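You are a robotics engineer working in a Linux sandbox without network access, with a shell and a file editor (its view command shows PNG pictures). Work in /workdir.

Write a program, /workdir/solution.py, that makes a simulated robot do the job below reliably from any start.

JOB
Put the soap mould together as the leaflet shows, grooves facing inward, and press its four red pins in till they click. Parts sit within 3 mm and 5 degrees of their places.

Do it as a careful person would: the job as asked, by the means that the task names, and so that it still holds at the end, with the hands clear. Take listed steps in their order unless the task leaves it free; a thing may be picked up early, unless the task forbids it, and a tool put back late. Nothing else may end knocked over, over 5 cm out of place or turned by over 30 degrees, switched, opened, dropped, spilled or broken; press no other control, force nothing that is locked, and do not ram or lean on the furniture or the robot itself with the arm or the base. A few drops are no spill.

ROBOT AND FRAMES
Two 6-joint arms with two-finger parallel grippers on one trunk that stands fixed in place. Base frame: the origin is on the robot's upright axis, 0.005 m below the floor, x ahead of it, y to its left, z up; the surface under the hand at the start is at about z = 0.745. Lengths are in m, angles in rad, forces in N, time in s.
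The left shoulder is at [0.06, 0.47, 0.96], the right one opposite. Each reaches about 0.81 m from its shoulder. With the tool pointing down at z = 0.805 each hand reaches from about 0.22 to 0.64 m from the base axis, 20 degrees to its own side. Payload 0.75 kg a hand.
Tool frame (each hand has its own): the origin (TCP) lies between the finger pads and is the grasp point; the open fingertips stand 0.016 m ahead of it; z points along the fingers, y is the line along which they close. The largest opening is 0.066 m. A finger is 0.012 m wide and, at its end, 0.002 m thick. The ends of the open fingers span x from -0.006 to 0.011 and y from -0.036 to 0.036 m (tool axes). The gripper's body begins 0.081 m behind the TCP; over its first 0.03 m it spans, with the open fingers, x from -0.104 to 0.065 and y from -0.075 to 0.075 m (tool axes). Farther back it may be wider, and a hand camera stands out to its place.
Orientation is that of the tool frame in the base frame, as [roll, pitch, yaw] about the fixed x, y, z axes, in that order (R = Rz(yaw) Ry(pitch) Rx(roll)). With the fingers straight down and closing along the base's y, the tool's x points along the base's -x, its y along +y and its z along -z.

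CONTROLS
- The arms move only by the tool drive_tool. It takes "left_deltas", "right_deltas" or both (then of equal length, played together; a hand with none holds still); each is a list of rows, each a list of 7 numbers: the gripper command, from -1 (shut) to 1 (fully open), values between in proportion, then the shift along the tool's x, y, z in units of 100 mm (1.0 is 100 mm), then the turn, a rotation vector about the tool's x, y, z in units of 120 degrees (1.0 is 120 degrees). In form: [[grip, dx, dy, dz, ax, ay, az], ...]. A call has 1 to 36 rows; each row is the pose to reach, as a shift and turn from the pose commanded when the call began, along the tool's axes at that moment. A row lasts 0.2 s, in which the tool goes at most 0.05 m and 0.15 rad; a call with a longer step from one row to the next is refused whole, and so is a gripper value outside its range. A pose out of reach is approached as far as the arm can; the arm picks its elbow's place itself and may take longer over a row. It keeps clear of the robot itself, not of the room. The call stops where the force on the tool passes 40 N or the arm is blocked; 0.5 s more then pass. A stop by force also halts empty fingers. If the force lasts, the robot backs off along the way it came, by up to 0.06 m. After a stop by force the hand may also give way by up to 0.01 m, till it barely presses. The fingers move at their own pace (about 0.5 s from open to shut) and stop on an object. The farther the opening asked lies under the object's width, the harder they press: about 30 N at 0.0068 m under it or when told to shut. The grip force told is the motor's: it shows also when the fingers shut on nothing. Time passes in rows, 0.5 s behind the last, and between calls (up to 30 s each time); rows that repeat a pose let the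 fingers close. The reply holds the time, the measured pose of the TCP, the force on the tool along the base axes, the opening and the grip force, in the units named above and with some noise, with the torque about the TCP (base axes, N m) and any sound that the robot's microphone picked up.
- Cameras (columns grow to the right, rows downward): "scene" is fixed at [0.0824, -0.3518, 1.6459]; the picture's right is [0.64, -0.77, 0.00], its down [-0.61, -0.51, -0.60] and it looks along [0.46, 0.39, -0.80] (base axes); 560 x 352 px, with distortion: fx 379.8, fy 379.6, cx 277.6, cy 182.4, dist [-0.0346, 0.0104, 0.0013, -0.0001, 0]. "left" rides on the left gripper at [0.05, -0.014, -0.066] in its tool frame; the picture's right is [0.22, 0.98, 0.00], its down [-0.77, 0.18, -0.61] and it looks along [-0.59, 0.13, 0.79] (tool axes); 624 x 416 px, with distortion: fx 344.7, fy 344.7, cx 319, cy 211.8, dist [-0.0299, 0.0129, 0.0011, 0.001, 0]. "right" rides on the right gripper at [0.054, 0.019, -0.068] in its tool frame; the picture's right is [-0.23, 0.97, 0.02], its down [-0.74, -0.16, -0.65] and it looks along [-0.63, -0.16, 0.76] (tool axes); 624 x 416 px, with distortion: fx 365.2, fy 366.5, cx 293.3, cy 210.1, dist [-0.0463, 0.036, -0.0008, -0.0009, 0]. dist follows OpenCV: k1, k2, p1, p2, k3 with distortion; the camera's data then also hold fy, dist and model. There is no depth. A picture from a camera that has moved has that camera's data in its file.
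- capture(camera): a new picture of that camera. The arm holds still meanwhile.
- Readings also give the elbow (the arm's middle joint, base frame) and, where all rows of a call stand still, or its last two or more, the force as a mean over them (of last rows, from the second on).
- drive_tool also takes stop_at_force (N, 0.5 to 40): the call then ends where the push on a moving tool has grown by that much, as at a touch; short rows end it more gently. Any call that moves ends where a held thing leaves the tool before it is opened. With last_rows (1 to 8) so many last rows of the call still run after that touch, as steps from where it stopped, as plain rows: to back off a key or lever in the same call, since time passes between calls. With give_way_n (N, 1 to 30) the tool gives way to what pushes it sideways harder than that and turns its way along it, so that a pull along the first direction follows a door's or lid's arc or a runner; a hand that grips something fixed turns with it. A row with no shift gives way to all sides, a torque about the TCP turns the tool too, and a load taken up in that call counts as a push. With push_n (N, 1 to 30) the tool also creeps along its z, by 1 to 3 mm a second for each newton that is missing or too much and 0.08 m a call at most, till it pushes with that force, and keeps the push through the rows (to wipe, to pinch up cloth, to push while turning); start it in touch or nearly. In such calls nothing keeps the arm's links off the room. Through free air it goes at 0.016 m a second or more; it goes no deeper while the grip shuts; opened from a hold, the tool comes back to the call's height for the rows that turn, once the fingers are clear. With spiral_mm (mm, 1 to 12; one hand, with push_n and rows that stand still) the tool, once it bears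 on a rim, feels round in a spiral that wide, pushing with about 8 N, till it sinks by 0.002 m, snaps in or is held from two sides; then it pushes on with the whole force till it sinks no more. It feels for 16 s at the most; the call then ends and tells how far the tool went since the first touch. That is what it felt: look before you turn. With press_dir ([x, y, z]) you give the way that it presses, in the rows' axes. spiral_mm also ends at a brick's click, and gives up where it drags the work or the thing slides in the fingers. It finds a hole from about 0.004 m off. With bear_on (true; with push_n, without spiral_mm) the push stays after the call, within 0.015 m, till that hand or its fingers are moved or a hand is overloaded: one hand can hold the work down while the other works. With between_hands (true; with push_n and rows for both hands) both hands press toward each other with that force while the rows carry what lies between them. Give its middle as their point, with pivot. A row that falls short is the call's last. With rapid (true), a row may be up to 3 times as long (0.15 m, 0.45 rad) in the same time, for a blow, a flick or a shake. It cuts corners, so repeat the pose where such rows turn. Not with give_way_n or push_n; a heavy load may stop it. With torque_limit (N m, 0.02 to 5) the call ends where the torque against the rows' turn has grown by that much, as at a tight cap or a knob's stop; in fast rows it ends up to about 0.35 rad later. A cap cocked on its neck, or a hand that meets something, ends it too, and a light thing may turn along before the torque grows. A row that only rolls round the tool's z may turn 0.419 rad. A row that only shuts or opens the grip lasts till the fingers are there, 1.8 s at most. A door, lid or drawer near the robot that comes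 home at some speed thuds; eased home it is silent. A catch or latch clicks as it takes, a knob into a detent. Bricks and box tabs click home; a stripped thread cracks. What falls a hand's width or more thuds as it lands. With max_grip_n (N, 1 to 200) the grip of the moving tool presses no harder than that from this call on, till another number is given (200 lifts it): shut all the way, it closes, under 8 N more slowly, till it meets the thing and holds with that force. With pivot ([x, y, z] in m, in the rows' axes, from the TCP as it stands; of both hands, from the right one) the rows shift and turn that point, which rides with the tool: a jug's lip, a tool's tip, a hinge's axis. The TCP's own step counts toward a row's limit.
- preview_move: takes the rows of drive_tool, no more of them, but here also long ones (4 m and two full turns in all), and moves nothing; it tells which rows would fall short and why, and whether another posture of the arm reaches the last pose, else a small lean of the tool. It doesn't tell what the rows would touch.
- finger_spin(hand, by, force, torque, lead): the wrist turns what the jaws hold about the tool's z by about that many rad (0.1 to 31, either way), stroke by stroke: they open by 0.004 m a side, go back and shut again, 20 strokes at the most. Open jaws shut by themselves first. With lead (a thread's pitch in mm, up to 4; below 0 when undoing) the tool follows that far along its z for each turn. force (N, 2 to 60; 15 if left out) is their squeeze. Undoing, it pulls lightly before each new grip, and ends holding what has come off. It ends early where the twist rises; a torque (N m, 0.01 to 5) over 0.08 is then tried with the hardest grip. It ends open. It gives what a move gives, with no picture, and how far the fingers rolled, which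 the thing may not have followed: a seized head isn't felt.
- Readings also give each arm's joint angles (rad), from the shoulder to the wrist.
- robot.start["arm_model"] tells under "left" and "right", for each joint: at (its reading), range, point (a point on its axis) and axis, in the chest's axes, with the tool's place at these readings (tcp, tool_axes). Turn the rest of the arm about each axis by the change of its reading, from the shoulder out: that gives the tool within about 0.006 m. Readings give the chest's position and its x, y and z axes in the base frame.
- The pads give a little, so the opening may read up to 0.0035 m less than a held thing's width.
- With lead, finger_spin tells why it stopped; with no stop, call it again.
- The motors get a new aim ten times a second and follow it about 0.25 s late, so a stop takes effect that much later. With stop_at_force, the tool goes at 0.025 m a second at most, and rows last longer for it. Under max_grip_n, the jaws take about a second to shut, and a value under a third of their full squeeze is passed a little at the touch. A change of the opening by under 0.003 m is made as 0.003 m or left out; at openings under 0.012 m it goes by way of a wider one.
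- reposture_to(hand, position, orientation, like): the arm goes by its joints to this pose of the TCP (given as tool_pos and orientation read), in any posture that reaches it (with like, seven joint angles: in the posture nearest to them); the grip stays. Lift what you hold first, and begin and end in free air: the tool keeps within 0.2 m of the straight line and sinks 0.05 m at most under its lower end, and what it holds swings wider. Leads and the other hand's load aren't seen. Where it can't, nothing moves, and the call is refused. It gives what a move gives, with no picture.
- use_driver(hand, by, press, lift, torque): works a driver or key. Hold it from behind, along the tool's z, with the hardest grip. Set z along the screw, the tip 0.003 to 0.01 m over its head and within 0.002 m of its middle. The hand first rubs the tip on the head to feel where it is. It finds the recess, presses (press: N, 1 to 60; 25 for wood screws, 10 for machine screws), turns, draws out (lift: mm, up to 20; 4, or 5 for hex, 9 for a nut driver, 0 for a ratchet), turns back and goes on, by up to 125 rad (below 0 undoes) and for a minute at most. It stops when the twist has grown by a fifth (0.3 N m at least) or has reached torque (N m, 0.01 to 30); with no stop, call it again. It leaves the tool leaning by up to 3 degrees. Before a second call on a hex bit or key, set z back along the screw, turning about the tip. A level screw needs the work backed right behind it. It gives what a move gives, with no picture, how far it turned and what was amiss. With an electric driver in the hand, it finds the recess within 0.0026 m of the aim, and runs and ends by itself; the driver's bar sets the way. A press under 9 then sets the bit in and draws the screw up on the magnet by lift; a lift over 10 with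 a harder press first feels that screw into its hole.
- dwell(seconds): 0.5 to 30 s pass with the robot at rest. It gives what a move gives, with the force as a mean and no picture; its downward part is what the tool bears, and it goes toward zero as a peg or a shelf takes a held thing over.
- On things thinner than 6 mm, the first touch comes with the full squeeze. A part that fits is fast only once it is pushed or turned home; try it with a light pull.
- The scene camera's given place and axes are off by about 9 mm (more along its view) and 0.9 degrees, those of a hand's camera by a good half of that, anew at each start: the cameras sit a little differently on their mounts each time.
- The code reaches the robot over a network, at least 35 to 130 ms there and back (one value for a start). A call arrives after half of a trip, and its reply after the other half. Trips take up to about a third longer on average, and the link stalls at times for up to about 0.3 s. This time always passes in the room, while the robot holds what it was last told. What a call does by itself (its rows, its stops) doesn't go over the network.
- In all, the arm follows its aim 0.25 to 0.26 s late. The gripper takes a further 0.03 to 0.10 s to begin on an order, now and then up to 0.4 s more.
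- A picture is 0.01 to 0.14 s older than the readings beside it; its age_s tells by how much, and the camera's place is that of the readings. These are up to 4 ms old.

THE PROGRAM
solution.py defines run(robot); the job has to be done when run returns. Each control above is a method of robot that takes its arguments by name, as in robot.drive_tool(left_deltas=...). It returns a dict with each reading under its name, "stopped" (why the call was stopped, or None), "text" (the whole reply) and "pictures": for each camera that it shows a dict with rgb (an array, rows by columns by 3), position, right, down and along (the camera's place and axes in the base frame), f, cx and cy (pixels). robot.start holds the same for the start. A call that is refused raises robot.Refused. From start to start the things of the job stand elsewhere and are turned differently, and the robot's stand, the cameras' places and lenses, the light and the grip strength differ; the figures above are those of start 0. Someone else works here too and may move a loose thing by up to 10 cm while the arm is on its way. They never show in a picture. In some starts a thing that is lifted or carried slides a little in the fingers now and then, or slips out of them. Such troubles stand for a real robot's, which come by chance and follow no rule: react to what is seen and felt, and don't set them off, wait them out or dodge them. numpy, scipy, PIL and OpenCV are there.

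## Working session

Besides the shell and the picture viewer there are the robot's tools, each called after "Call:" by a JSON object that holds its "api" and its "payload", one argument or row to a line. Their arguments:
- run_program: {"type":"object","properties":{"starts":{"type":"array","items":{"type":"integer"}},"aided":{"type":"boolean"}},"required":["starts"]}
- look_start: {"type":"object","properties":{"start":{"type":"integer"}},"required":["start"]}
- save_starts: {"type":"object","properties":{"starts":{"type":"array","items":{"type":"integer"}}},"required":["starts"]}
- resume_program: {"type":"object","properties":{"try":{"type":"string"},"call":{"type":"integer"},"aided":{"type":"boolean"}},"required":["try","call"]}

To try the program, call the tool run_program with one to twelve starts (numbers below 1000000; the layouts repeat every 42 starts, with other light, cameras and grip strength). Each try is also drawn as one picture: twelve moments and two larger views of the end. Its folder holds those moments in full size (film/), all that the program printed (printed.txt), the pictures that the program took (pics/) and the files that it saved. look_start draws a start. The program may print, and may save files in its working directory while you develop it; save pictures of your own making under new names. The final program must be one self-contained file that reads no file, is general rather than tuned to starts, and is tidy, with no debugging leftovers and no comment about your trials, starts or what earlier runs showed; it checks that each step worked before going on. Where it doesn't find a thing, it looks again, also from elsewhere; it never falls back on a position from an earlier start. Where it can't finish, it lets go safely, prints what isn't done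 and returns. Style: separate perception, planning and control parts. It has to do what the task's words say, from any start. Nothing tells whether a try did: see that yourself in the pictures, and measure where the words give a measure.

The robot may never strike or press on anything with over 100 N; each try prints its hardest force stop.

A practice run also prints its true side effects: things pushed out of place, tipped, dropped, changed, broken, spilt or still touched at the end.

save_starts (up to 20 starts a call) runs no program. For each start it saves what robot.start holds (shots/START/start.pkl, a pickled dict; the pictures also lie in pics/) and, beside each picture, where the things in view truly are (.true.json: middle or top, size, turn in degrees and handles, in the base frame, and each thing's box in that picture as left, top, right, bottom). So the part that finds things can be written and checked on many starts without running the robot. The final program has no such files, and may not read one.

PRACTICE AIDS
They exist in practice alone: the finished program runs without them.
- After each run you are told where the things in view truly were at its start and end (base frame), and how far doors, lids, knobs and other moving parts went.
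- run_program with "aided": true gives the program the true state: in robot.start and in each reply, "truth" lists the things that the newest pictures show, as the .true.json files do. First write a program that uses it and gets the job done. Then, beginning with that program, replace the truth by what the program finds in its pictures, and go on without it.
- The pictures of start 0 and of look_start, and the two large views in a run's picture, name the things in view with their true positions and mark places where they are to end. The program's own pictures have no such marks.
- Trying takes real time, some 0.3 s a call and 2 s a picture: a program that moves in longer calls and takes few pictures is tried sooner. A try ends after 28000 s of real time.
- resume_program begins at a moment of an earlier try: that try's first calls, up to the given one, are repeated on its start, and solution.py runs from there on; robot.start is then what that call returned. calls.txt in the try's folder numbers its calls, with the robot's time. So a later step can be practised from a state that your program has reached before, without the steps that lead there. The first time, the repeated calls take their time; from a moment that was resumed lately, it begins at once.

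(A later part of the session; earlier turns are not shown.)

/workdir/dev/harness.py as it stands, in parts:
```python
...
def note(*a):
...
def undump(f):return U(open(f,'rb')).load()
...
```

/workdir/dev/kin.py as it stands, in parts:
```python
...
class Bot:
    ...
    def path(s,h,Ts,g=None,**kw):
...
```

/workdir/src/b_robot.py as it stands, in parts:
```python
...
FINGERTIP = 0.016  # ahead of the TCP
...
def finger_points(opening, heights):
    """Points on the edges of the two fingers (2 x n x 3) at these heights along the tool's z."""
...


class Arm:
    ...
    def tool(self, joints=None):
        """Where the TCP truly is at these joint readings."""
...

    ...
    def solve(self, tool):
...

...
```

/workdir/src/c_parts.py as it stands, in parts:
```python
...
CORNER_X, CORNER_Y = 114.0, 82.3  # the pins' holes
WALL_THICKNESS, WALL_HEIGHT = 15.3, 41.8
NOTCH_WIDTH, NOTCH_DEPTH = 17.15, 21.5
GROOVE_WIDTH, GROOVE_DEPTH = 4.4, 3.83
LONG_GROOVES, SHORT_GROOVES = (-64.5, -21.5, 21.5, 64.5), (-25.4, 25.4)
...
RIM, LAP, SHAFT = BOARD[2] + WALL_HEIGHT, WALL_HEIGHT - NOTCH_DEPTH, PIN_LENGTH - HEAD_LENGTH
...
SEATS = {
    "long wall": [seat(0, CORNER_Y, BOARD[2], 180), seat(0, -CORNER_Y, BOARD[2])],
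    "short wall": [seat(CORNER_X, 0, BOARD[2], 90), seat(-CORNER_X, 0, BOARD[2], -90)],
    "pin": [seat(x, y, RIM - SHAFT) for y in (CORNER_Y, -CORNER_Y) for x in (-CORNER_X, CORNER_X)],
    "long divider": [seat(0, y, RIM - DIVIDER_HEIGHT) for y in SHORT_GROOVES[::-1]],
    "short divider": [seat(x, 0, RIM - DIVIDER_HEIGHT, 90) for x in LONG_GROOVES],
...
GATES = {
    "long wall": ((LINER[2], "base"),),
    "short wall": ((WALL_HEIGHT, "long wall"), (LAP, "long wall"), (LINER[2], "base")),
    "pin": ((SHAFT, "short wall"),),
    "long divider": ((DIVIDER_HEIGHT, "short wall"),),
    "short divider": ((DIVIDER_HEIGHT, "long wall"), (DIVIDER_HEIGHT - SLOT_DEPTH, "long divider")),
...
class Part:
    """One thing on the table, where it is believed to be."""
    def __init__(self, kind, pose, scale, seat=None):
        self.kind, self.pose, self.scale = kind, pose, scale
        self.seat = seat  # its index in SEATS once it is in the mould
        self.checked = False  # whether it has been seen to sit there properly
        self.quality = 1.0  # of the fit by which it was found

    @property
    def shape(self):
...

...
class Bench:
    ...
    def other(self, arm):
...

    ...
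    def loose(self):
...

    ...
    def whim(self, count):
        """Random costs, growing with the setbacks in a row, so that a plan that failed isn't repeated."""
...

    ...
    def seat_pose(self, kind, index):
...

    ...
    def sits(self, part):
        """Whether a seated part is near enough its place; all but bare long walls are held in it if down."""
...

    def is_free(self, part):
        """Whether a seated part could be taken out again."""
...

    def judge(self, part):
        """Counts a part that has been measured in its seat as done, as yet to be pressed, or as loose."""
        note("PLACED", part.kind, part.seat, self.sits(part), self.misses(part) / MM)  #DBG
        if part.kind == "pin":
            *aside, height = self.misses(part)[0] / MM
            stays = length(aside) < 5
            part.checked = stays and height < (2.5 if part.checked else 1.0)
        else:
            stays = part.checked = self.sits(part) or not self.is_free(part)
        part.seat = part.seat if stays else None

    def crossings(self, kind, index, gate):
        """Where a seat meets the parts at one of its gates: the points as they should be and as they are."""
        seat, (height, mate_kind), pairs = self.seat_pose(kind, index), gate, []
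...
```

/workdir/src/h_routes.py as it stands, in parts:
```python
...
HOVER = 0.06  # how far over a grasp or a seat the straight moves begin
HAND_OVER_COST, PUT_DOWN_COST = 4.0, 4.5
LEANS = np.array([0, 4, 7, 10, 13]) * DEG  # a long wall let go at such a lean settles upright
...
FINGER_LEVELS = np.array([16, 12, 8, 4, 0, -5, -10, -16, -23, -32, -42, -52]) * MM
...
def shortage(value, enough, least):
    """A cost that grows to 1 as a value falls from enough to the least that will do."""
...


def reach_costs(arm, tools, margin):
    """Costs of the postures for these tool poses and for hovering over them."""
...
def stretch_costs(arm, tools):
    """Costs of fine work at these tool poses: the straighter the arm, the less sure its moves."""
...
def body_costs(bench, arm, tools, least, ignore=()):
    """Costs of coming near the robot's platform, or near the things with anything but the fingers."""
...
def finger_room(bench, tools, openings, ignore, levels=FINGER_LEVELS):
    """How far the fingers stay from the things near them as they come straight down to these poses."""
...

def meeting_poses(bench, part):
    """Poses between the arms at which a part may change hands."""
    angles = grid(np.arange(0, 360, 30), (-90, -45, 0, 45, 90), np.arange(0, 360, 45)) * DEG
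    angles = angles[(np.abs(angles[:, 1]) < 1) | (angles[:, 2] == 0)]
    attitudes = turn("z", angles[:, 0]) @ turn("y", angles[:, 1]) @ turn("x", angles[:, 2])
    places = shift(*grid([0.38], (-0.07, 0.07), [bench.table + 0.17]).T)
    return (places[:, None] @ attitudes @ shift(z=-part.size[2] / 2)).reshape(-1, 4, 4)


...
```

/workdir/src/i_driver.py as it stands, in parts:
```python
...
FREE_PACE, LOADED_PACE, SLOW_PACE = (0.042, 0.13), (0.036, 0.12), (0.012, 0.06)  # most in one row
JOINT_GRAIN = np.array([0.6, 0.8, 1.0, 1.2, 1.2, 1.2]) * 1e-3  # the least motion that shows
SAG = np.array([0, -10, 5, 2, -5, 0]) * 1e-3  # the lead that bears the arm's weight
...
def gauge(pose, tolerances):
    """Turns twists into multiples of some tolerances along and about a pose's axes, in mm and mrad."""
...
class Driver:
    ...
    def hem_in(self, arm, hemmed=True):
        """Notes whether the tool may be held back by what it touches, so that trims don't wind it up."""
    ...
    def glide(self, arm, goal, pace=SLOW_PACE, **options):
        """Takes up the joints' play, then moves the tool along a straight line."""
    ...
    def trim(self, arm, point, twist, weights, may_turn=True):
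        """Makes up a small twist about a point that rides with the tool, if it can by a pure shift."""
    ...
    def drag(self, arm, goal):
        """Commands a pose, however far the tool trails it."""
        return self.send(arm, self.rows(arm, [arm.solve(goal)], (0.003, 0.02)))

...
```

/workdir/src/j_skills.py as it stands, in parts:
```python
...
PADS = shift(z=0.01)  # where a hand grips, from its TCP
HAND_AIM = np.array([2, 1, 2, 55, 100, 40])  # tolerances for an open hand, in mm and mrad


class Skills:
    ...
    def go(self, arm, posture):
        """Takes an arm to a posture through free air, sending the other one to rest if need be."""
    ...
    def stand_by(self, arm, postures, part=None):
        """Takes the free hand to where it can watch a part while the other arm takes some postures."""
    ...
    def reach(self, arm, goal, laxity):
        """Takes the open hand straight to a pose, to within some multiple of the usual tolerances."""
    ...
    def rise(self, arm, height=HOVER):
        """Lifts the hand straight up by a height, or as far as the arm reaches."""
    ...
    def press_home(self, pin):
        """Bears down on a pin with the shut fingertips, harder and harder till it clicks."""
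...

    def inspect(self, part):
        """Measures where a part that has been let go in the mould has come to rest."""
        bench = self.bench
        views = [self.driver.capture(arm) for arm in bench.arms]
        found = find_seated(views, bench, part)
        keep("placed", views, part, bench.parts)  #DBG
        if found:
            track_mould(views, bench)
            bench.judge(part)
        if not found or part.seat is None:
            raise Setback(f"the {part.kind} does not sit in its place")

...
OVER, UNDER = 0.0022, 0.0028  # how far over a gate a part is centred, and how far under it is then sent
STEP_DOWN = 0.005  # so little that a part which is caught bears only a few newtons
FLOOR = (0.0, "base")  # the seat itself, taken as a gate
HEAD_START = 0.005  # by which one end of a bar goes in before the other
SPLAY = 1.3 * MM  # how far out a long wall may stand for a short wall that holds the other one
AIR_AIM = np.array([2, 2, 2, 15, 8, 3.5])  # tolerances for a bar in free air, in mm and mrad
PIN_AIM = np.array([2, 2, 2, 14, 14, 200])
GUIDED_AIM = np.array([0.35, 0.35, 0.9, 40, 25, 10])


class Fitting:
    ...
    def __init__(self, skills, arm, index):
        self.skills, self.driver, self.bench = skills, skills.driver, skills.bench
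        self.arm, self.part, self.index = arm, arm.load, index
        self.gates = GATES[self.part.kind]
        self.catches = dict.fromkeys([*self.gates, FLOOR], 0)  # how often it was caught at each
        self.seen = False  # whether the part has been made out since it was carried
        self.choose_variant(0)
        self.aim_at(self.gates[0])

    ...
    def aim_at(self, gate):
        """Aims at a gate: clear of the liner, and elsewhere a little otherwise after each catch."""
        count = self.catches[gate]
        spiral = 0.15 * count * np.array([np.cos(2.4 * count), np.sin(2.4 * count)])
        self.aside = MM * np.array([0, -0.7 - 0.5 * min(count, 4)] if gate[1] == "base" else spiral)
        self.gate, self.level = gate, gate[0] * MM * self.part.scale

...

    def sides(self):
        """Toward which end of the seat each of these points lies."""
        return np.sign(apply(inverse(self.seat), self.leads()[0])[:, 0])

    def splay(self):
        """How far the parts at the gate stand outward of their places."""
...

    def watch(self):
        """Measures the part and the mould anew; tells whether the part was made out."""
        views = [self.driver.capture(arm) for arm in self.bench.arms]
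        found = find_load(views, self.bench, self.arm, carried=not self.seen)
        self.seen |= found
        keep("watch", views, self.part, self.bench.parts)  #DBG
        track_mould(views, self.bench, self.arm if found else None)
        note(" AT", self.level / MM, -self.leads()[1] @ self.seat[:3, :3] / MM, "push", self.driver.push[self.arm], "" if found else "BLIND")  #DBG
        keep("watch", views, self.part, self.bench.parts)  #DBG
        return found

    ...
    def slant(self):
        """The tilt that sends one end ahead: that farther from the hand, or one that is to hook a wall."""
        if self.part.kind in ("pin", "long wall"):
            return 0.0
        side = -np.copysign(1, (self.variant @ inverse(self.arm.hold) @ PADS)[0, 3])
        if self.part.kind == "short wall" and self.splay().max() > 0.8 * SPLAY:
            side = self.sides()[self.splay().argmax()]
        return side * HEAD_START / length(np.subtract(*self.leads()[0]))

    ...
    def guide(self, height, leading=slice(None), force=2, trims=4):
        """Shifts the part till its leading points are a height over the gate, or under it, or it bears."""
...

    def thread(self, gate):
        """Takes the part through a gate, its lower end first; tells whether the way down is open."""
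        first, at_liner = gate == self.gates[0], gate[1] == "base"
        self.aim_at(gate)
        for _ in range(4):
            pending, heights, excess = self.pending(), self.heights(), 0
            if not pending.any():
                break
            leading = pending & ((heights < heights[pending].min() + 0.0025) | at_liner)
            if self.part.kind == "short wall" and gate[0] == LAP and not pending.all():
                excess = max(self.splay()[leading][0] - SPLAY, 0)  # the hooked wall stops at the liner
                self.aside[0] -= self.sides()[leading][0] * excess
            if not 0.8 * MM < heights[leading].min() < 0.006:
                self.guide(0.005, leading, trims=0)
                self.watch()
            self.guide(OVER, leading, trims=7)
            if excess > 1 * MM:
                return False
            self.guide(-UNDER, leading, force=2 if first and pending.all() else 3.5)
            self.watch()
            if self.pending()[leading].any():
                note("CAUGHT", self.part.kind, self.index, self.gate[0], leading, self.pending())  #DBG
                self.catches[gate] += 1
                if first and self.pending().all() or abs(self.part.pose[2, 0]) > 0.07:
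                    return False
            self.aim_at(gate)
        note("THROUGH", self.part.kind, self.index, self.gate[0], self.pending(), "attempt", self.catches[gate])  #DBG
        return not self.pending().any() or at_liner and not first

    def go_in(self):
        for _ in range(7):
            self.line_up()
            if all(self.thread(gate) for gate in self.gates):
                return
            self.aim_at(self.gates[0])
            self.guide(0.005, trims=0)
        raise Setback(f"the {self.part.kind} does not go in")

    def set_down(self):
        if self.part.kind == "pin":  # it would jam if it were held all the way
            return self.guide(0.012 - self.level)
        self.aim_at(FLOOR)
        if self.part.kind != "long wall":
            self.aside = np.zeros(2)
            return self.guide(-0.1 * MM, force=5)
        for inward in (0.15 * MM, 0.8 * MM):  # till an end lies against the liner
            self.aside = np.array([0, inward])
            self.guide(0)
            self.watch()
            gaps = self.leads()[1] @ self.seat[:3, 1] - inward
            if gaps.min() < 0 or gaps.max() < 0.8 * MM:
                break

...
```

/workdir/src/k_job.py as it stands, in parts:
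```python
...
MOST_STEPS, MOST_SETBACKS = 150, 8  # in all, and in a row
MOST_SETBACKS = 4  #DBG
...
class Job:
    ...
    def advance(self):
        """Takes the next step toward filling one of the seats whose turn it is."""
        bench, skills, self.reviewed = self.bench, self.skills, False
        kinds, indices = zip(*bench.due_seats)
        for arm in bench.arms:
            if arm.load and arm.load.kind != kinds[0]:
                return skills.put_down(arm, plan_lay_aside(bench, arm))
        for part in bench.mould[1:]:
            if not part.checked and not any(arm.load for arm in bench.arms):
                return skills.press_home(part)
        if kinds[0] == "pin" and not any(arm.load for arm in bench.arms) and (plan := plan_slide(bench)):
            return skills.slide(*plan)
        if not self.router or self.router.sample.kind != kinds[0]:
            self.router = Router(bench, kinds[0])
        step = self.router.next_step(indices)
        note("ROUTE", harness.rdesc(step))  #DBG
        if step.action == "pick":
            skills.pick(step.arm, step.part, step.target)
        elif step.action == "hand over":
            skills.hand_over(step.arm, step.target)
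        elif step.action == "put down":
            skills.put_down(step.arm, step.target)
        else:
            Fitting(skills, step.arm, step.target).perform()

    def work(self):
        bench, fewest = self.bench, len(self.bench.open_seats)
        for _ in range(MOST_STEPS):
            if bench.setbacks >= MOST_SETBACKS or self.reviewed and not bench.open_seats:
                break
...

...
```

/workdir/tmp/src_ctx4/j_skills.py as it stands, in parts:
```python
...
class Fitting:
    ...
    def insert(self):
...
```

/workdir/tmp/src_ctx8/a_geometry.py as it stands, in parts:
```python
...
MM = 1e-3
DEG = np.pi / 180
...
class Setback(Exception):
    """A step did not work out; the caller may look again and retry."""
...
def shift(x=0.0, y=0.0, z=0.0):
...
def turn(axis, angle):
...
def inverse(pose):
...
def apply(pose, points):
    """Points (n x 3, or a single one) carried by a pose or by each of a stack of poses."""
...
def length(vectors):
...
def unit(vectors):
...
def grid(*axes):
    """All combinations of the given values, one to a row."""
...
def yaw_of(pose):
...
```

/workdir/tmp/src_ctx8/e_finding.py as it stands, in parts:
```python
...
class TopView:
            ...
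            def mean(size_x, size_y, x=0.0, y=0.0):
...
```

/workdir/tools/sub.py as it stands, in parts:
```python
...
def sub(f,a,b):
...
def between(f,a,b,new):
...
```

View /workdir/tmp/a.png

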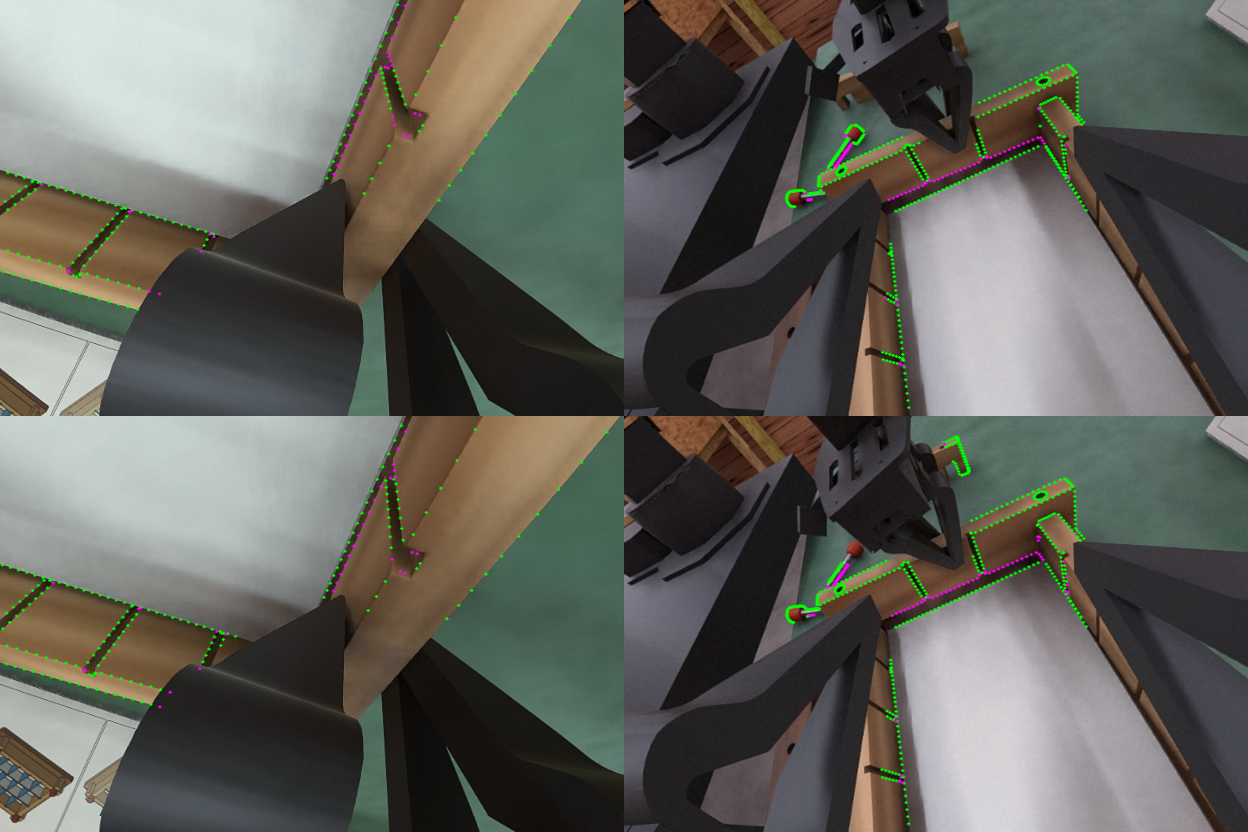

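```bash
cd /workdir && cat tools/build.py tools/sub.py tools/ov.sh; cat dev/harness.py; rm -f runs/028_*/k_*.pkl; cp -r src src_029
```

```text
"""build.py final | [resume=ck.pkl] [action=file.py]"""
import sys,glob,re
src='\n\n'.join(open(f).read() for f in sorted(glob.glob('/workdir/src/[a-z]_*.py')))
if 'final' in sys.argv:
    src=''.join(l for l in src.splitlines(True) if '#DBG' not in l)
else:
    o=dict(a.split('=') for a in sys.argv[1:]);o={k:glob.glob('/workdir/'+v)[0] for k,v in o.items()};print(o)
    src+=f'''

import sys;sys.path.insert(0,'/workdir/dev');import harness
from harness import note,checkpoint,keep
cv2.setNumThreads(1)
_run=run
def run(robot):harness.main(robot,globals(),_run,**{o!r})
'''
compile(src,'solution.py','exec')
open('/workdir/solution.py','w').write(src);print(len(src.splitlines()),'lines')
import ast,builtins,dis,types
tree=ast.parse(src);g={}
if 'final' in sys.argv:exec(compile(src,'s','exec'),g)
else:exec(compile(src.split('\nimport sys;')[0],'s','exec'),g);g.update(dict.fromkeys('note checkpoint keep harness _run sys'.split()))
def walk(c):
    for i in dis.get_instructions(c):
        if i.opname=='LOAD_GLOBAL' and i.argval not in g and not hasattr(builtins,i.argval):print('UNDEFINED',i.argval,c.co_name)
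    for k in c.co_consts:
        if isinstance(k,types.CodeType):walk(k)
walk(compile(src,'s','exec'))
N=list(ast.walk(tree))
defined={n.attr for n in N if isinstance(n,ast.Attribute) and isinstance(n.ctx,ast.Store)}|{n.name for n in N if isinstance(n,ast.FunctionDef)}|{n.target.id for n in N if isinstance(n,ast.AnnAssign)}|{'softness'}
for n in N:
    if isinstance(n,ast.Attribute) and ast.unparse(n.value).split('.')[-1] in('self','bench','driver','skills','arm','part','pin','view','step') and n.attr not in defined:print('NO ATTR',ast.unparse(n),n.lineno)
used={n.id for n in N if isinstance(n,ast.Name) and isinstance(n.ctx,ast.Load)}|{n.attr for n in N if isinstance(n,ast.Attribute) and isinstance(n.ctx,ast.Load)}
un=[k for k in list(g)+list(defined) if k not in used and not k.startswith('_') and k not in('run','sys')]
if un:print('UNUSED',sorted(set(un)))
import glob
def sub(f,a,b):
    f=glob.glob('/workdir/src/'+f+'*')[0] if '/' not in f else f
    s=open(f).read();assert s.count(a)==1,(f,s.count(a),a);open(f,'w').write(s.replace(a,b))
def between(f,a,b,new):
    f=glob.glob('/workdir/src/'+f+'*')[0] if '/' not in f else f
    s=open(f).read();i=s.index(a);j=s.index(b,i+1) if b else len(s);open(f,'w').write(s[:i]+new+s[j:])
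#!/bin/bash
# ov.sh RUN : one line per start
for r in runs/$1_*; do echo -n "${r#runs/}: "; grep -E "ROUTE|THROUGH|SETBACK|snap|CRASH|END|thud|force" $r/notes.txt | sed -E 's/^ *([0-9]+) +[0-9.]+ +/\1 /; s/^[0-9]+ THROUGH .* attempt (.*)/\1/; s/^([0-9]+) ROUTE ([0-9]+)\.. (.)[a-z]* ?(.)[a-z]* pick (.).*/|\1 \3\4\2\5/; s/^[0-9]+ ROUTE .* hand over.*/>/; s/^[0-9]+ ROUTE .* put down.*/_/; s/^[0-9]+ ROUTE .* fit . (.).*/#\1:/; s/^([0-9]+) SETBACK (the |there is )?(.*)/[\1 \3]/; s/^.*heard: snap.*/*/; s/^([0-9]+) .*thud.*/(\1 thud)/; s/^([0-9]+) TEXT.*force.*/(\1 F)/; s/cannot be made out in the/unseen/; s/long divider/ld/; s/short divider/sd/; s/ arm cannot reach that far/ reach/; s/END cpu ([0-9]+).* real ([0-9]+).*/END \1 \2/' | tr '\n' ' '; echo; done
import numpy as np,cv2,pickle,os,sys,time,json,glob,traceback,io
G=None;LOG=None;STATE={'call':0,'time':0,'truth':None}
def fmt(x):
    if isinstance(x,(float,np.floating)):return f'{x:.3f}'
    if isinstance(x,np.ndarray):return '['+' '.join(f'{v:.1f}' for v in x.ravel())+']'
    return str(x)
def note(*a):
    s=f"{STATE['call']:4d} {STATE['time']:6.1f} "+' '.join(fmt(x) for x in a)
    if LOG:LOG.write(s+'\n');LOG.flush()
    else:print(s)
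def draw(view,parts,scene=None,zoom=1,mask=False):
    im=cv2.resize(view.rgb[:,:,::-1],None,fx=zoom,fy=zoom,interpolation=cv2.INTER_CUBIC).copy()
    for t in G['trace_all']([view],parts,scene or parts,3):
        w=t.match(1.)[1]
        for p,a,b in zip(t.origin,w,t.weight):
            if b>0:cv2.circle(im,(int((p[0]+.5)*zoom*16-8),int((p[1]+.5)*zoom*16-8)),14,(0,255,0) if a>.3*b else(255,0,255),-1,16,4)
    if mask:cv2.drawContours(im,[c*zoom for c in cv2.findContours(view.hidden,cv2.RETR_LIST,1)[0]],-1,(0,255,255))
    return im
class P(pickle.Pickler):
    def persistent_id(s,o):
        if isinstance(o,Recorder):return 'robot'
        if isinstance(o,type) and o.__module__==G['__name__'] and G.get(o.__name__) is o:return o.__name__
class U(pickle.Unpickler):
    def persistent_load(s,n):return STATE.get('robot') if n=='robot' else G[n]
def dump(o,f):
    with open(f,'wb') as h:P(h).dump(o)
def undump(f):return U(open(f,'rb')).load()
def checkpoint(job,name):
    if LOG:note('CHECKPOINT',name);dump(job,f"ck_{STATE['call']:04d}_{name.replace(' ','_')}.pkl")
def keep(name,*o):
    if LOG:dump(o,f"k_{STATE['call']:04d}_{name.replace(' ','_')}.pkl")
class Recorder:
    def __init__(s,robot):s.robot=robot;s.start=robot.start;s.Refused=robot.Refused;s.f=open('rec.pkl','wb');s.put('start',{},robot.start)
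    def put(s,n,kw,r):
        r=dict(r);r['pictures']={c:{k:v for k,v in p.items() if k!='rgb'} for c,p in r.get('pictures',{}).items()}
        pickle.dump((STATE['call'],n,kw,r),s.f);s.f.flush()
    def __getattr__(s,n):
        def call(**kw):
            try:r=getattr(s.robot,n)(**kw)
            except Exception as e:note('REFUSED',e);raise
            STATE['call']+=1;STATE['time']=r.get('time',STATE['time']);STATE['truth']=r.get('truth');s.put(n,kw,r)
            if n!='capture':
                ex=[l for l in r['text'].split('\n') if not l.startswith(('time','left_','right_','chest')) and 'joints allow' not in l and 'so far' not in l]
                if ex or r['stopped']:note('TEXT',r['stopped'],ex)
            return r
        return call
def main(robot,g,run,resume=None,action=None):
    global G,LOG
    G=g;LOG=open('notes.txt','w');t=time.process_time();t0=time.time()
    if resume:STATE['call']=int(os.path.basename(resume).split('_')[1])
    R=STATE['robot']=Recorder(robot)
    try:
        if resume:
            note('RESUME',resume);job=undump(resume)
            if action:exec(compile(open(action).read(),action,'exec'),G);G['act'](job)
            else:job.work()
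        elif action:exec(compile(open(action).read(),action,'exec'),G);G['act'](G['Job'](R))
        else:run(R)
    except Exception:note('CRASH',traceback.format_exc());print(traceback.format_exc()[-600:])
    finally:note('END cpu',time.process_time()-t,'real',time.time()-t0)
def records(d):
    f=open(d+'/rec.pkl','rb');out=[]
    try:
        while 1:out.append(pickle.load(f))
    except EOFError:return out
def gdesc(part,g):
    P=g.poses;tip=P[:3,3]+.016*P[:3,2]
    if part.kind=='pin':return f"h{tip[2]*1e3:.0f} a{np.degrees(np.arccos(-P[2,2])):.0f}{'u' if P[2,0]>0 else 'd'}"
    return f"x{tip[0]*1e3:.0f} z{tip[2]*1e3:.0f} t{np.degrees(np.arctan2(-P[0,2],-P[2,2])):.0f}{'u' if P[2,0]>0 else 'd'}"+(' flat' if abs(P[2,1])>.5 else '')
def rdesc(s):return f"{s.cost:.1f} {s.part.kind} {s.action} {s.arm.side[0].upper()} "+(str(s.target) if s.action=='fit' else fmt(s.target[:3,3]*1e3) if s.action=='put down' else gdesc(s.part,s.target))+(' at '+fmt(s.part.middle[:2]*1e3) if s.action=='pick' else '')
```

```bash
cd /workdir && cat > tmp/e.py <<'EOF'
exec(open('tools/sub.py').read())
sub('c_','''        else:
            stays = part.checked = self.sits(part) or not self.is_free(part)
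''','''        else:
            part.checked = self.sits(part) or not self.is_free(part)
            lodged = (np.abs(self.misses(part)) < np.array([14, 6, LAP + 7]) * MM).all()
            stays = part.checked or lodged and part.kind == "short wall"
''')
sub('c_','as done, as yet to be pressed, or as loose."""','as done, as yet to be pushed, or as loose."""')
sub('c_','''        self.quality = 1.0  # of the fit by which it was found
''','''        self.quality = 1.0  # of the fit by which it was found
        self.pushes = 0  # that it has had to make it drop home
''')
sub('h_','''def meeting_poses(bench, part):''','''def plan_push(bench, part, spots, step):
    """The arm, and its pose, with its shut fingertips against one of some spots to push a part; or None."""
    azimuth, tilt, roll = grid(np.arange(0, 360, 15), np.arange(12, 56, 7), np.arange(0, 360, 20)).T * DEG
    attitudes = turn("z", azimuth) @ turn("y", np.pi - tilt) @ turn("z", roll)
    corners = apply(attitudes, finger_points(0, FINGER_LEVELS[:1]).reshape(-1, 3))
    foremost = corners[range(len(corners)), (corners @ step).argmax(1)]
    tools = np.vstack([shift(*(spot - foremost).T) @ attitudes for spot in spots])
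    flanks = finger_points(0, FINGER_LEVELS[3:]).reshape(-1, 3)
    gaps = part.distance(apply(tools, np.r_[flanks, flanks * [0, 1, 1]])).min(1)
    tools, gaps = tools[gaps > 0.001], gaps[gaps > 0.001]
    costs = shortage(gaps, 0.003, 0.001) + 2 * (1 + tools[:, 2, 2]) + bench.whim(len(tools))
    for way in (step, -STAND_OFF * unit(step)):
        costs += shortage(finger_room(bench, shift(*way) @ tools, 0 * gaps, [part]), 0.006, 0.002)
    costs = np.array([costs + reach_costs(arm, tools, 0.08) + 0.2 * stretch_costs(arm, tools)
                      + body_costs(bench, arm, tools, 0.006) for arm in bench.arms])
    hand, k = np.unravel_index(costs.argmin(), costs.shape)
    note(" push plan", costs.min(), hand, tools[k, :3, 2], tools[k, :3, 1])  #DBG
    return (bench.arms[hand], tools[k]) if np.isfinite(costs.min()) else None


def helpful_pushes(bench, wall):
    """Pushes that may make a short wall drop home: how much each does, the part, its spots, way and length."""
    mates = [part for part in bench.mould if part.kind == "long wall"]
    proper, actual = bench.crossings(wall.kind, wall.seat, (LAP, "long wall"))
    along, across, sunk = apply(inverse(wall.pose), actual).T / wall.scale / MM
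    sides, lodged = np.sign(along), sunk < 3
    overhangs, misses = CORNER_Y - np.abs(along), bench.misses(wall) / MM
    splays = ((actual - proper) * unit(proper - proper.mean(0))).sum(1) / MM
    note(" STUCK", "overhang", overhangs, "across", across, "sunk", sunk, "splay", splays)  #DBG
    for k, (mate, side) in enumerate(zip(mates, sides)):
        if lodged.any():
            room = overhangs[k] + splays[k] + LINER_PLAY + NOTCH_PLAY
            end = [[side * wall.shape.high[0] / MM, 0, 18 + sunk[k] * 0.8]]
            yield min(side * (sides * overhangs)[lodged].mean(), room), wall, end, [-side, 0, 0], room
        if lodged[k]:
            room, end = splays[k] + LINER_PLAY, np.sign(apply(inverse(mate.pose), actual[k])[0])
            spots = grid(end * np.array([88, 132]), [-WALL_THICKNESS / 2], [14])
            yield min(-overhangs[k], room), mate, spots, [0, 1, 0], room
        on_liner = 2 < LAP - sunk[k] < 7
        for way in (-1, 1) if lodged[k] else (-1,) if on_liner else ():
            need = way * across[k] if lodged[k] else misses[int(side > 0), 1] + 0.5
            spots = grid(side * np.array([56, 100]), [-way * WALL_THICKNESS / 2], [12 if lodged[k] else 24])
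            yield need - 0.5 * lodged.any(), wall, spots, [0, way, 0], max(need, 0.5)


def plan_coax(bench, wall):
    """The arm, its pose at the touch, the part and the step of the push that is likeliest to help."""
    pushes = list(helpful_pushes(bench, wall))
    merits = [push[0] + 0.4 * wall.pushes * bench.dice.random() for push in pushes]
    for k in np.argsort(merits)[::-1]:
        _, part, spots, way, distance = pushes[k]
        step = unit(part.pose[:3, :3] @ way * [1, 1, 0]) * (distance + min(0.8 + 0.3 * wall.pushes, 2)) * MM
        note(" COAX", np.array(merits), part.kind, np.array(way), distance)  #DBG
        if plan := plan_push(bench, part, apply(part.pose, np.multiply(spots, MM * part.scale)), step):
            return *plan, part, step
    raise Setback("the short wall is stuck")


def meeting_poses(bench, part):''')
sub('h_','''HAND_OVER_COST, PUT''','''STAND_OFF = 0.006  # how far from a part a push begins
HAND_OVER_COST, PUT''')
sub('c_','''GROOVE_WIDTH, GROOVE_DEPTH''','''NOTCH_PLAY, LINER_PLAY = 0.9, 0.35  # from its place, how far a wall may shift in a notch or to the liner
GROOVE_WIDTH, GROOVE_DEPTH''')
sub('j_','''    def inspect(self, part):''','''    def coax_home(self, wall):
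        """Gives a short wall that rests in the notches, or a wall under it, a push so that it drops home."""
        driver, bench = self.driver, self.bench
        arm, touch, part, step = plan_coax(bench, wall)
        contact, back = inverse(part.pose) @ touch, shift(*-STAND_OFF * unit(step))
        wall.pushes += 1
        driver.jaws[arm] = 0
        self.go(arm, arm.solve(shift(z=HOVER) @ back @ touch))
        self.stand_by(bench.other(arm), [arm.joints, arm.solve(touch)], wall)
        self.inspect(wall)
        if wall.checked:
            return
        touch = part.pose @ contact
        self.reach(arm, shift(z=0.03) @ back @ touch, 1.5)
        self.reach(arm, shift(z=0.002) @ back @ touch, 1)
        goal = shift(*step) @ shift(z=-0.4 * length(step)) @ touch  # sinking, so as not to hold the wall up
        driver.hem_in(arm)
        driver.glide(arm, goal, CREEPING_PACE)
        for _ in range(2):
            point = apply(arm.tool(), TIP)
            note(" pushed", (point - apply(goal, TIP)) @ unit(step) / MM, (point - apply(goal, TIP)) / MM, np.array(driver.reading[f"{arm.side}_ft_force"]))  #DBG
            if (left := apply(goal, TIP) - point) @ unit(step) > 0.8 * MM:
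                driver.trim(arm, point, np.r_[left, 0, 0, 0], gauge(wall.pose, GUIDED_AIM), may_turn=False)
        note(" pushed", (apply(arm.tool(), TIP) - apply(goal, TIP)) @ unit(step) / MM, np.array(driver.reading[f"{arm.side}_ft_force"]))  #DBG
        driver.glide(arm, back @ arm.tool())
        self.rise(arm)
        self.inspect(wall)
        if not wall.checked and wall.pushes % 5 == 0:
            raise Setback("the short wall does not drop home")

    def inspect(self, part):''')
sub('j_','''HAND_AIM = np.array([2, 1, 2, 55, 100, 40])  # tolerances for an open hand, in mm and mrad
''','''TIP = (0, 0, FINGERTIP)
HAND_AIM = np.array([2, 1, 2, 55, 100, 40])  # tolerances for an open hand, in mm and mrad
GUIDED_AIM = np.array([0.35, 0.35, 0.9, 40, 25, 10])  # and for work among the parts of the mould
''')
sub('j_','''GUIDED_AIM = np.array([0.35, 0.35, 0.9, 40, 25, 10])
''','')
sub('i_','''JOINT_GRAIN =''','''CREEPING_PACE = 0.003, 0.02
JOINT_GRAIN =''')
sub('i_','[arm.solve(goal)], (0.003, 0.02)))','[arm.solve(goal)], CREEPING_PACE))')
sub('j_','''SPLAY = 1.3 * MM  # how far out a long wall may stand for a short wall that holds the other one
''','''LODGING = 5  # mm by which a short wall is set toward the robot, so that the notches guide and bear it
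''')
sub('j_','''        self.gates = GATES[self.part.kind]
        self.catches = dict.fromkeys([*self.gates, FLOOR], 0)''','''        self.gates = GATES[self.part.kind][:1 if self.part.kind == "short wall" else None]
        self.catches = dict.fromkeys([*self.gates, FLOOR, LEDGE], 0)''')
sub('j_','''FLOOR = (0.0, "base")  # the seat itself, taken as a gate
''','''FLOOR, LEDGE = (0.0, "base"), (LAP, "base")  # the seat and the notches' floor, taken as gates
''')
sub('j_','''        self.gate, self.level = gate,''','''        if self.part.kind == "short wall":
            sideways = -1.4 if gate == LEDGE else 0.35 * (-1) ** count * ((count % 7 + 1) // 2)
            self.aside = MM * np.array([-LODGING * SEATS["short wall"][self.index][1, 0], sideways])
        self.gate, self.level = gate,''')
between('j_','    def sides(self):','    def watch(self):','')
sub('j_','''that farther from the hand, or one that is to hook a wall."""''','''that which is farther from the hand."""''')
sub('j_','''        if self.part.kind == "short wall" and self.splay().max() > 0.8 * SPLAY:
            side = self.sides()[self.splay().argmax()]
''','')
between('j_','    def thread(self, gate):','    def go_in(self):','''    def thread(self, gate):
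        """Takes the part through a gate, its lower end first; tells whether the way down is open."""
        first = gate == self.gates[0]
        self.aim_at(gate)
        for _ in range(4):
            pending, heights = self.pending(), self.heights()
            if not pending.any():
                break
            leading = pending & ((heights < heights[pending].min() + 0.0025) | (gate[1] == "base"))
            if not 0.8 * MM < heights[leading].min() < 0.006:
                self.guide(0.005, leading, trims=0)
                self.watch()
            self.guide(OVER, leading, trims=7)
            for depth in (UNDER, 1.6 * UNDER):  # farther, if it is too near the gate to tell
                self.guide(-min(depth, self.level), leading, force=2 if first and pending.all() else 3.5)
                self.watch()
                if not -2 * MM < self.heights()[leading].max() < -0.6 * MM:
                    break
            if self.pending()[leading].any():
                note("CAUGHT", self.part.kind, self.index, self.gate[0], leading, self.pending())  #DBG
                self.catches[gate] += 1
                if first and self.pending().all() or abs(self.part.pose[2, 0]) > 0.07:
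                    return False
            self.aim_at(gate)
        note("THROUGH", self.part.kind, self.index, self.gate[0], self.pending(), "attempt", self.catches[gate])  #DBG
        return not self.pending().any()

''')
sub('j_','''        self.aim_at(FLOOR)
        if self.part.kind != "long wall":''','''        if self.part.kind == "short wall":  # it finds its laps best by its own weight
            self.aim_at(LEDGE)
            return self.guide(OVER)
        self.aim_at(FLOOR)
        if self.part.kind != "long wall":''')
sub('k_','''                return skills.press_home(part)
''','''                return skills.press_home(part) if part.kind == "pin" else skills.coax_home(part)
''')
sub('k_','''            if bench.setbacks >= MOST_SETBACKS''','''            if 14 - len(bench.open_seats) >= harness.STOP: return  #DBG
            if bench.setbacks >= MOST_SETBACKS''')
sub('/workdir/dev/harness.py','''def main(robot,g,run,resume=None,action=None):
    global G,LOG
''','''STOP=99
def main(robot,g,run,resume=None,action=None,stop=99):
    global G,LOG,STOP
    STOP=int(stop)
''')
sub('/workdir/tools/build.py',"o={k:glob.glob('/workdir/'+v)[0] for","o={k:v if k=='stop' else glob.glob('/workdir/'+v)[0] for")
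EOF
python tmp/e.py && python tools/build.py stop=4; cat dev/load.py; cat tmp/p.py
```

```text
{'stop': '4'}
2944 lines
import sys,pickle,glob,time,os;sys.path[:0]=['/workdir/dev','/workdir/tools']
from mont import mont
for _f in sorted(glob.glob('/workdir/src/[a-z]_*.py')):exec(compile(open(_f).read(),_f,'exec'))
np.set_printoptions(linewidth=200,suppress=True,precision=2)
import harness
from harness import note,draw,checkpoint,keep,undump,dump,records
harness.G=globals()
NAMES={'long mould wall':'long wall','short mould wall':'short wall','long divider':'long divider','short divider':'short divider','locking pin':'pin','pin block':'block','divider holder':'holder','mould base':'base','soap mould leaflet':'leaflet'}
SHAPES["guard"]=Shape().add_solid((1000,200,260),"white")
def truth_of(d,upto=1e9):
    T={}
    for c,n,kw,r in records(d):
        if c>upto:break
        for t in r.get('truth') or []:
            if not any(k[0]==t['name'] and length(np.subtract(k[1],t['centre']))<.004 for k in T):T[(t['name'],tuple(t['centre']))]=t
    return list(T.values())
def true_parts(d,base):
    T=truth_of(d);b=[t for t in T if t['name']=='mould base'][0]
    f=lambda t:shift(*t['centre'][:2],t['foot_top_z'][0])@turn('z',t['yaw']*DEG)
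    M=base.pose@inverse(f(b));out=[]
    for t in T:
        p=Part(NAMES[t['name']],M@f(t),base.scale);p.t=t;p.c=apply(M,t['centre']);out.append(p)
    return out
def surveys():
    for f in sorted(glob.glob('/workdir/runs/0*_*/ck_*survey.pkl')):
        j=undump(f)
        if len(j.cal)>10:yield os.path.dirname(f),j
class Friction:pass
Part.checked=False
def plan_pic(j,views,area=None,step=0.001,parts=None):
    b=j.bench;area=WORKSPACE if area is None else area
    top=TopView(b.table+0.015,step,area);im=np.uint8(top.blend(views,lambda v:v.rgb.astype(np.float32)))[:,:,::-1].copy()
    for p in parts or b.parts:
        for box in (p.shape.boxes if p.kind=='pin' else [(p.shape.low,p.shape.high)]):
            c=apply(p.pose,grid(*zip(*box))*p.scale)[:,:2]
            cv2.polylines(im,[cv2.convexHull(np.int32((c-area[0])/step))],True,(255,0,255))
    return np.ascontiguousarray(im.swapaxes(0,1)[::-1,::-1])
Bench.setbacks=0;Bench.dice=np.random.default_rng(0)
def quiet():globals()['note']=lambda *a:0
Bench.fence=np.array([0.2,-0.98,0]),0.62
Arm.failures=0
Bench.homes={}
import sys;sys.path.insert(0,'dev')
from load import *
quiet()
for f in sys.argv[1:]:
    job=undump(f);bench=job.bench;bench.setbacks=0;bench.homes={}
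    for _ in range(3):
        t=time.time();print([round(easiest_pick(bench,p),1) for p in bench.loose if p.kind=='pin'],time.time()-t)
        t=time.time();plan=plan_slide(bench);print(time.time()-t)
        if not plan:break
        arm,b,g,m=plan;print(arm.side,harness.gdesc(b,g),(apply(m,b.middle)-b.middle)*1e3,yaw_of(m));b.pose=m@b.pose;print('gap',bench.base.gap_to(b))
    t=time.time();r=Router(bench,'pin');print('router',time.time()-t);print(harness.rdesc(r.next_step([k for _,k in bench.due_seats])))
```

```bash
cd /workdir && export OPENBLAS_NUM_THREADS=1 && echo "Part.pushes=0" >> dev/load.py && cat > tmp/r.py <<'EOF'
import sys;sys.path.insert(0,'dev')
from load import *
for d in sys.argv[1:]:
    job=undump(sorted(glob.glob(d+'/ck_*step2.pkl'))[0]);bench=job.bench;bench.setbacks=0
    print(d,bench.base.pose[:3,3],yaw_of(bench.base.pose)/DEG)
    for index in (0,1):
        s=-SEATS["short wall"][index][1,0]
        seat=bench.seat_pose("short wall",index)
        for name,pose in (("lodged",seat@shift(s*.005,0,.0205)),("far up",seat@shift(-s*.0015,0,.011)@turn("y",s*.115)),("liner",seat@shift(0,.001,.0045))):
            w=Part("short wall",pose,bench.base.scale,index);bench.parts.append(w)
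            t=time.time();print('--',index,name)
            try:plan_coax(bench,w)
            except Setback as e:print(e)
            print(round(time.time()-t,1));bench.parts.remove(w)
EOF
python tmp/r.py runs/029_start2 runs/029_start18 | cut -c12-170
```

```text
art2 [0.47 0.08 0.75] -75.9619464367245

  STUCK overhang [5.1 -4.8] across [-0.0 0.5] sunk [0.6 0.5] splay [-0.2 -0.1]
  COAX [4.9 -5.1 -0.5 -0.5 -4.9 0.3 -1.0 -0.0] short wall [1.0 0.0 0.0] 6.130
  push plan 0.349 1 [0.5 0.1 -0.8] [-0.3 1.0 0.0]


  STUCK overhang [0.4 0.9] across [-0.0 0.5] sunk [19.4 0.4] splay [-0.2 -0.1]
  COAX [-0.9 0.9 -0.9 -1.0 -0.0] short wall [-1.0 0.0 0.0] 2.129
  push plan inf 0 [-0.2 0.7 -0.7] [-0.9 0.2 0.5]
  COAX [-0.9 0.9 -0.9 -1.0 -0.0] short wall [0.0 1.0 0.0] 0.500
  push plan 0.687 1 [0.2 0.6 -0.8] [-0.6 0.7 0.4]


  STUCK overhang [0.2 0.1] across [-1.0 -0.5] sunk [16.2 16.1] splay [-0.2 -0.1]
  COAX [1.5 1.5] short wall [0.0 -1.0 0.0] 1.500
  push plan 0.355 0 [0.1 -0.5 -0.8] [1.0 0.3 0.0]


  STUCK overhang [4.5 -4.9] across [0.0 -0.5] sunk [0.7 0.3] splay [0.4 0.0]
  COAX [4.7 -4.5 -0.5 -0.5 -4.7 0.4 -0.0 -1.0] short wall [-1.0 0.0 0.0] 6.144
  push plan 0.346 0 [0.5 0.1 -0.8] [-0.3 1.0 0.0]


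  STUCK overhang [-0.2 0.9] across [0.0 -0.5] sunk [19.6 0.2] splay [0.4 0.0]
  COAX [-0.9 0.9 -0.9 -0.0 -1.0] short wall [1.0 0.0 0.0] 2.153
  push plan 0.563 0 [-0.2 -0.6 -0.8] [-0.9 -0.3 0.4]


  STUCK overhang [-0.4 -0.0] across [-0.9 -1.5] sunk [16.4 15.9] splay [0.4 0.0]
  COAX [1.5 1.5] short wall [0.0 -1.0 0.0] 1.500
  push plan 0.810 0 [0.3 0.6 -0.8] [-0.4 0.8 0.4]

art18 [0.52 0.06 0.74] -81.01894841754034

  STUCK overhang [-4.8 3.0] across [0.1 -0.4] sunk [0.6 0.6] splay [-0.0 2.0]
  COAX [-3.9 0.3 -0.6 -0.4 3.9 -3.0 -0.1 -0.9] short wall [1.0 0.0 0.0] 6.171
  push plan 0.323 1 [0.5 0.0 -0.8] [-0.8 -0.2 -0.5]


  STUCK overhang [0.9 -1.7] across [0.1 -0.4] sunk [0.5 19.6] splay [-0.0 2.0]
  COAX [0.9 -0.9 -0.6 -0.4 -0.9] short wall [-1.0 0.0 0.0] 2.112
  push plan inf 0 [-0.2 0.6 -0.8] [-0.9 0.3 0.4]
  COAX [0.9 -0.9 -0.6 -0.4 -0.9] short wall [0.0 1.0 0.0] 0.500
  push plan 0.903 1 [0.3 0.6 -0.8] [-0.4 0.8 0.4]


  STUCK overhang [0.0 -1.9] across [-0.8 -1.4] sunk [16.2 16.2] splay [-0.0 2.0]
  COAX [1.5 1.5] short wall [0.0 -1.0 0.0] 1.500
  push plan 0.636 1 [0.7 -0.2 -0.7] [-0.3 -1.0 0.0]


  STUCK overhang [-5.9 5.5] across [-0.1 0.4] sunk [0.3 0.9] splay [1.0 -0.7]
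  COAX [-5.7 1.4 -0.4 -0.6 5.7 -5.5 -0.9 -0.1] short wall [-1.0 0.0 0.0] 6.102
  push plan 0.323 0 [0.5 0.1 -0.8] [0.8 0.0 0.5]


  STUCK overhang [-0.1 0.9] across [-0.1 0.4] sunk [0.1 19.6] splay [1.0 -0.7]
  COAX [-0.1 0.1 -0.4 -0.6 0.1] short wall [-1.0 0.0 0.0] 1.481
  push plan 0.044 0 [0.2 0.0 -1.0] [0.0 1.0 0.0]


  STUCK overhang [-1.0 0.7] across [-1.1 -0.5] sunk [15.9 16.4] splay [1.0 -0.7]
  COAX [1.5 1.5] short wall [0.0 -1.0 0.0] 1.500
  push plan 2.332 0 [0.5 0.5 -0.7] [-0.5 0.8 0.3]
```

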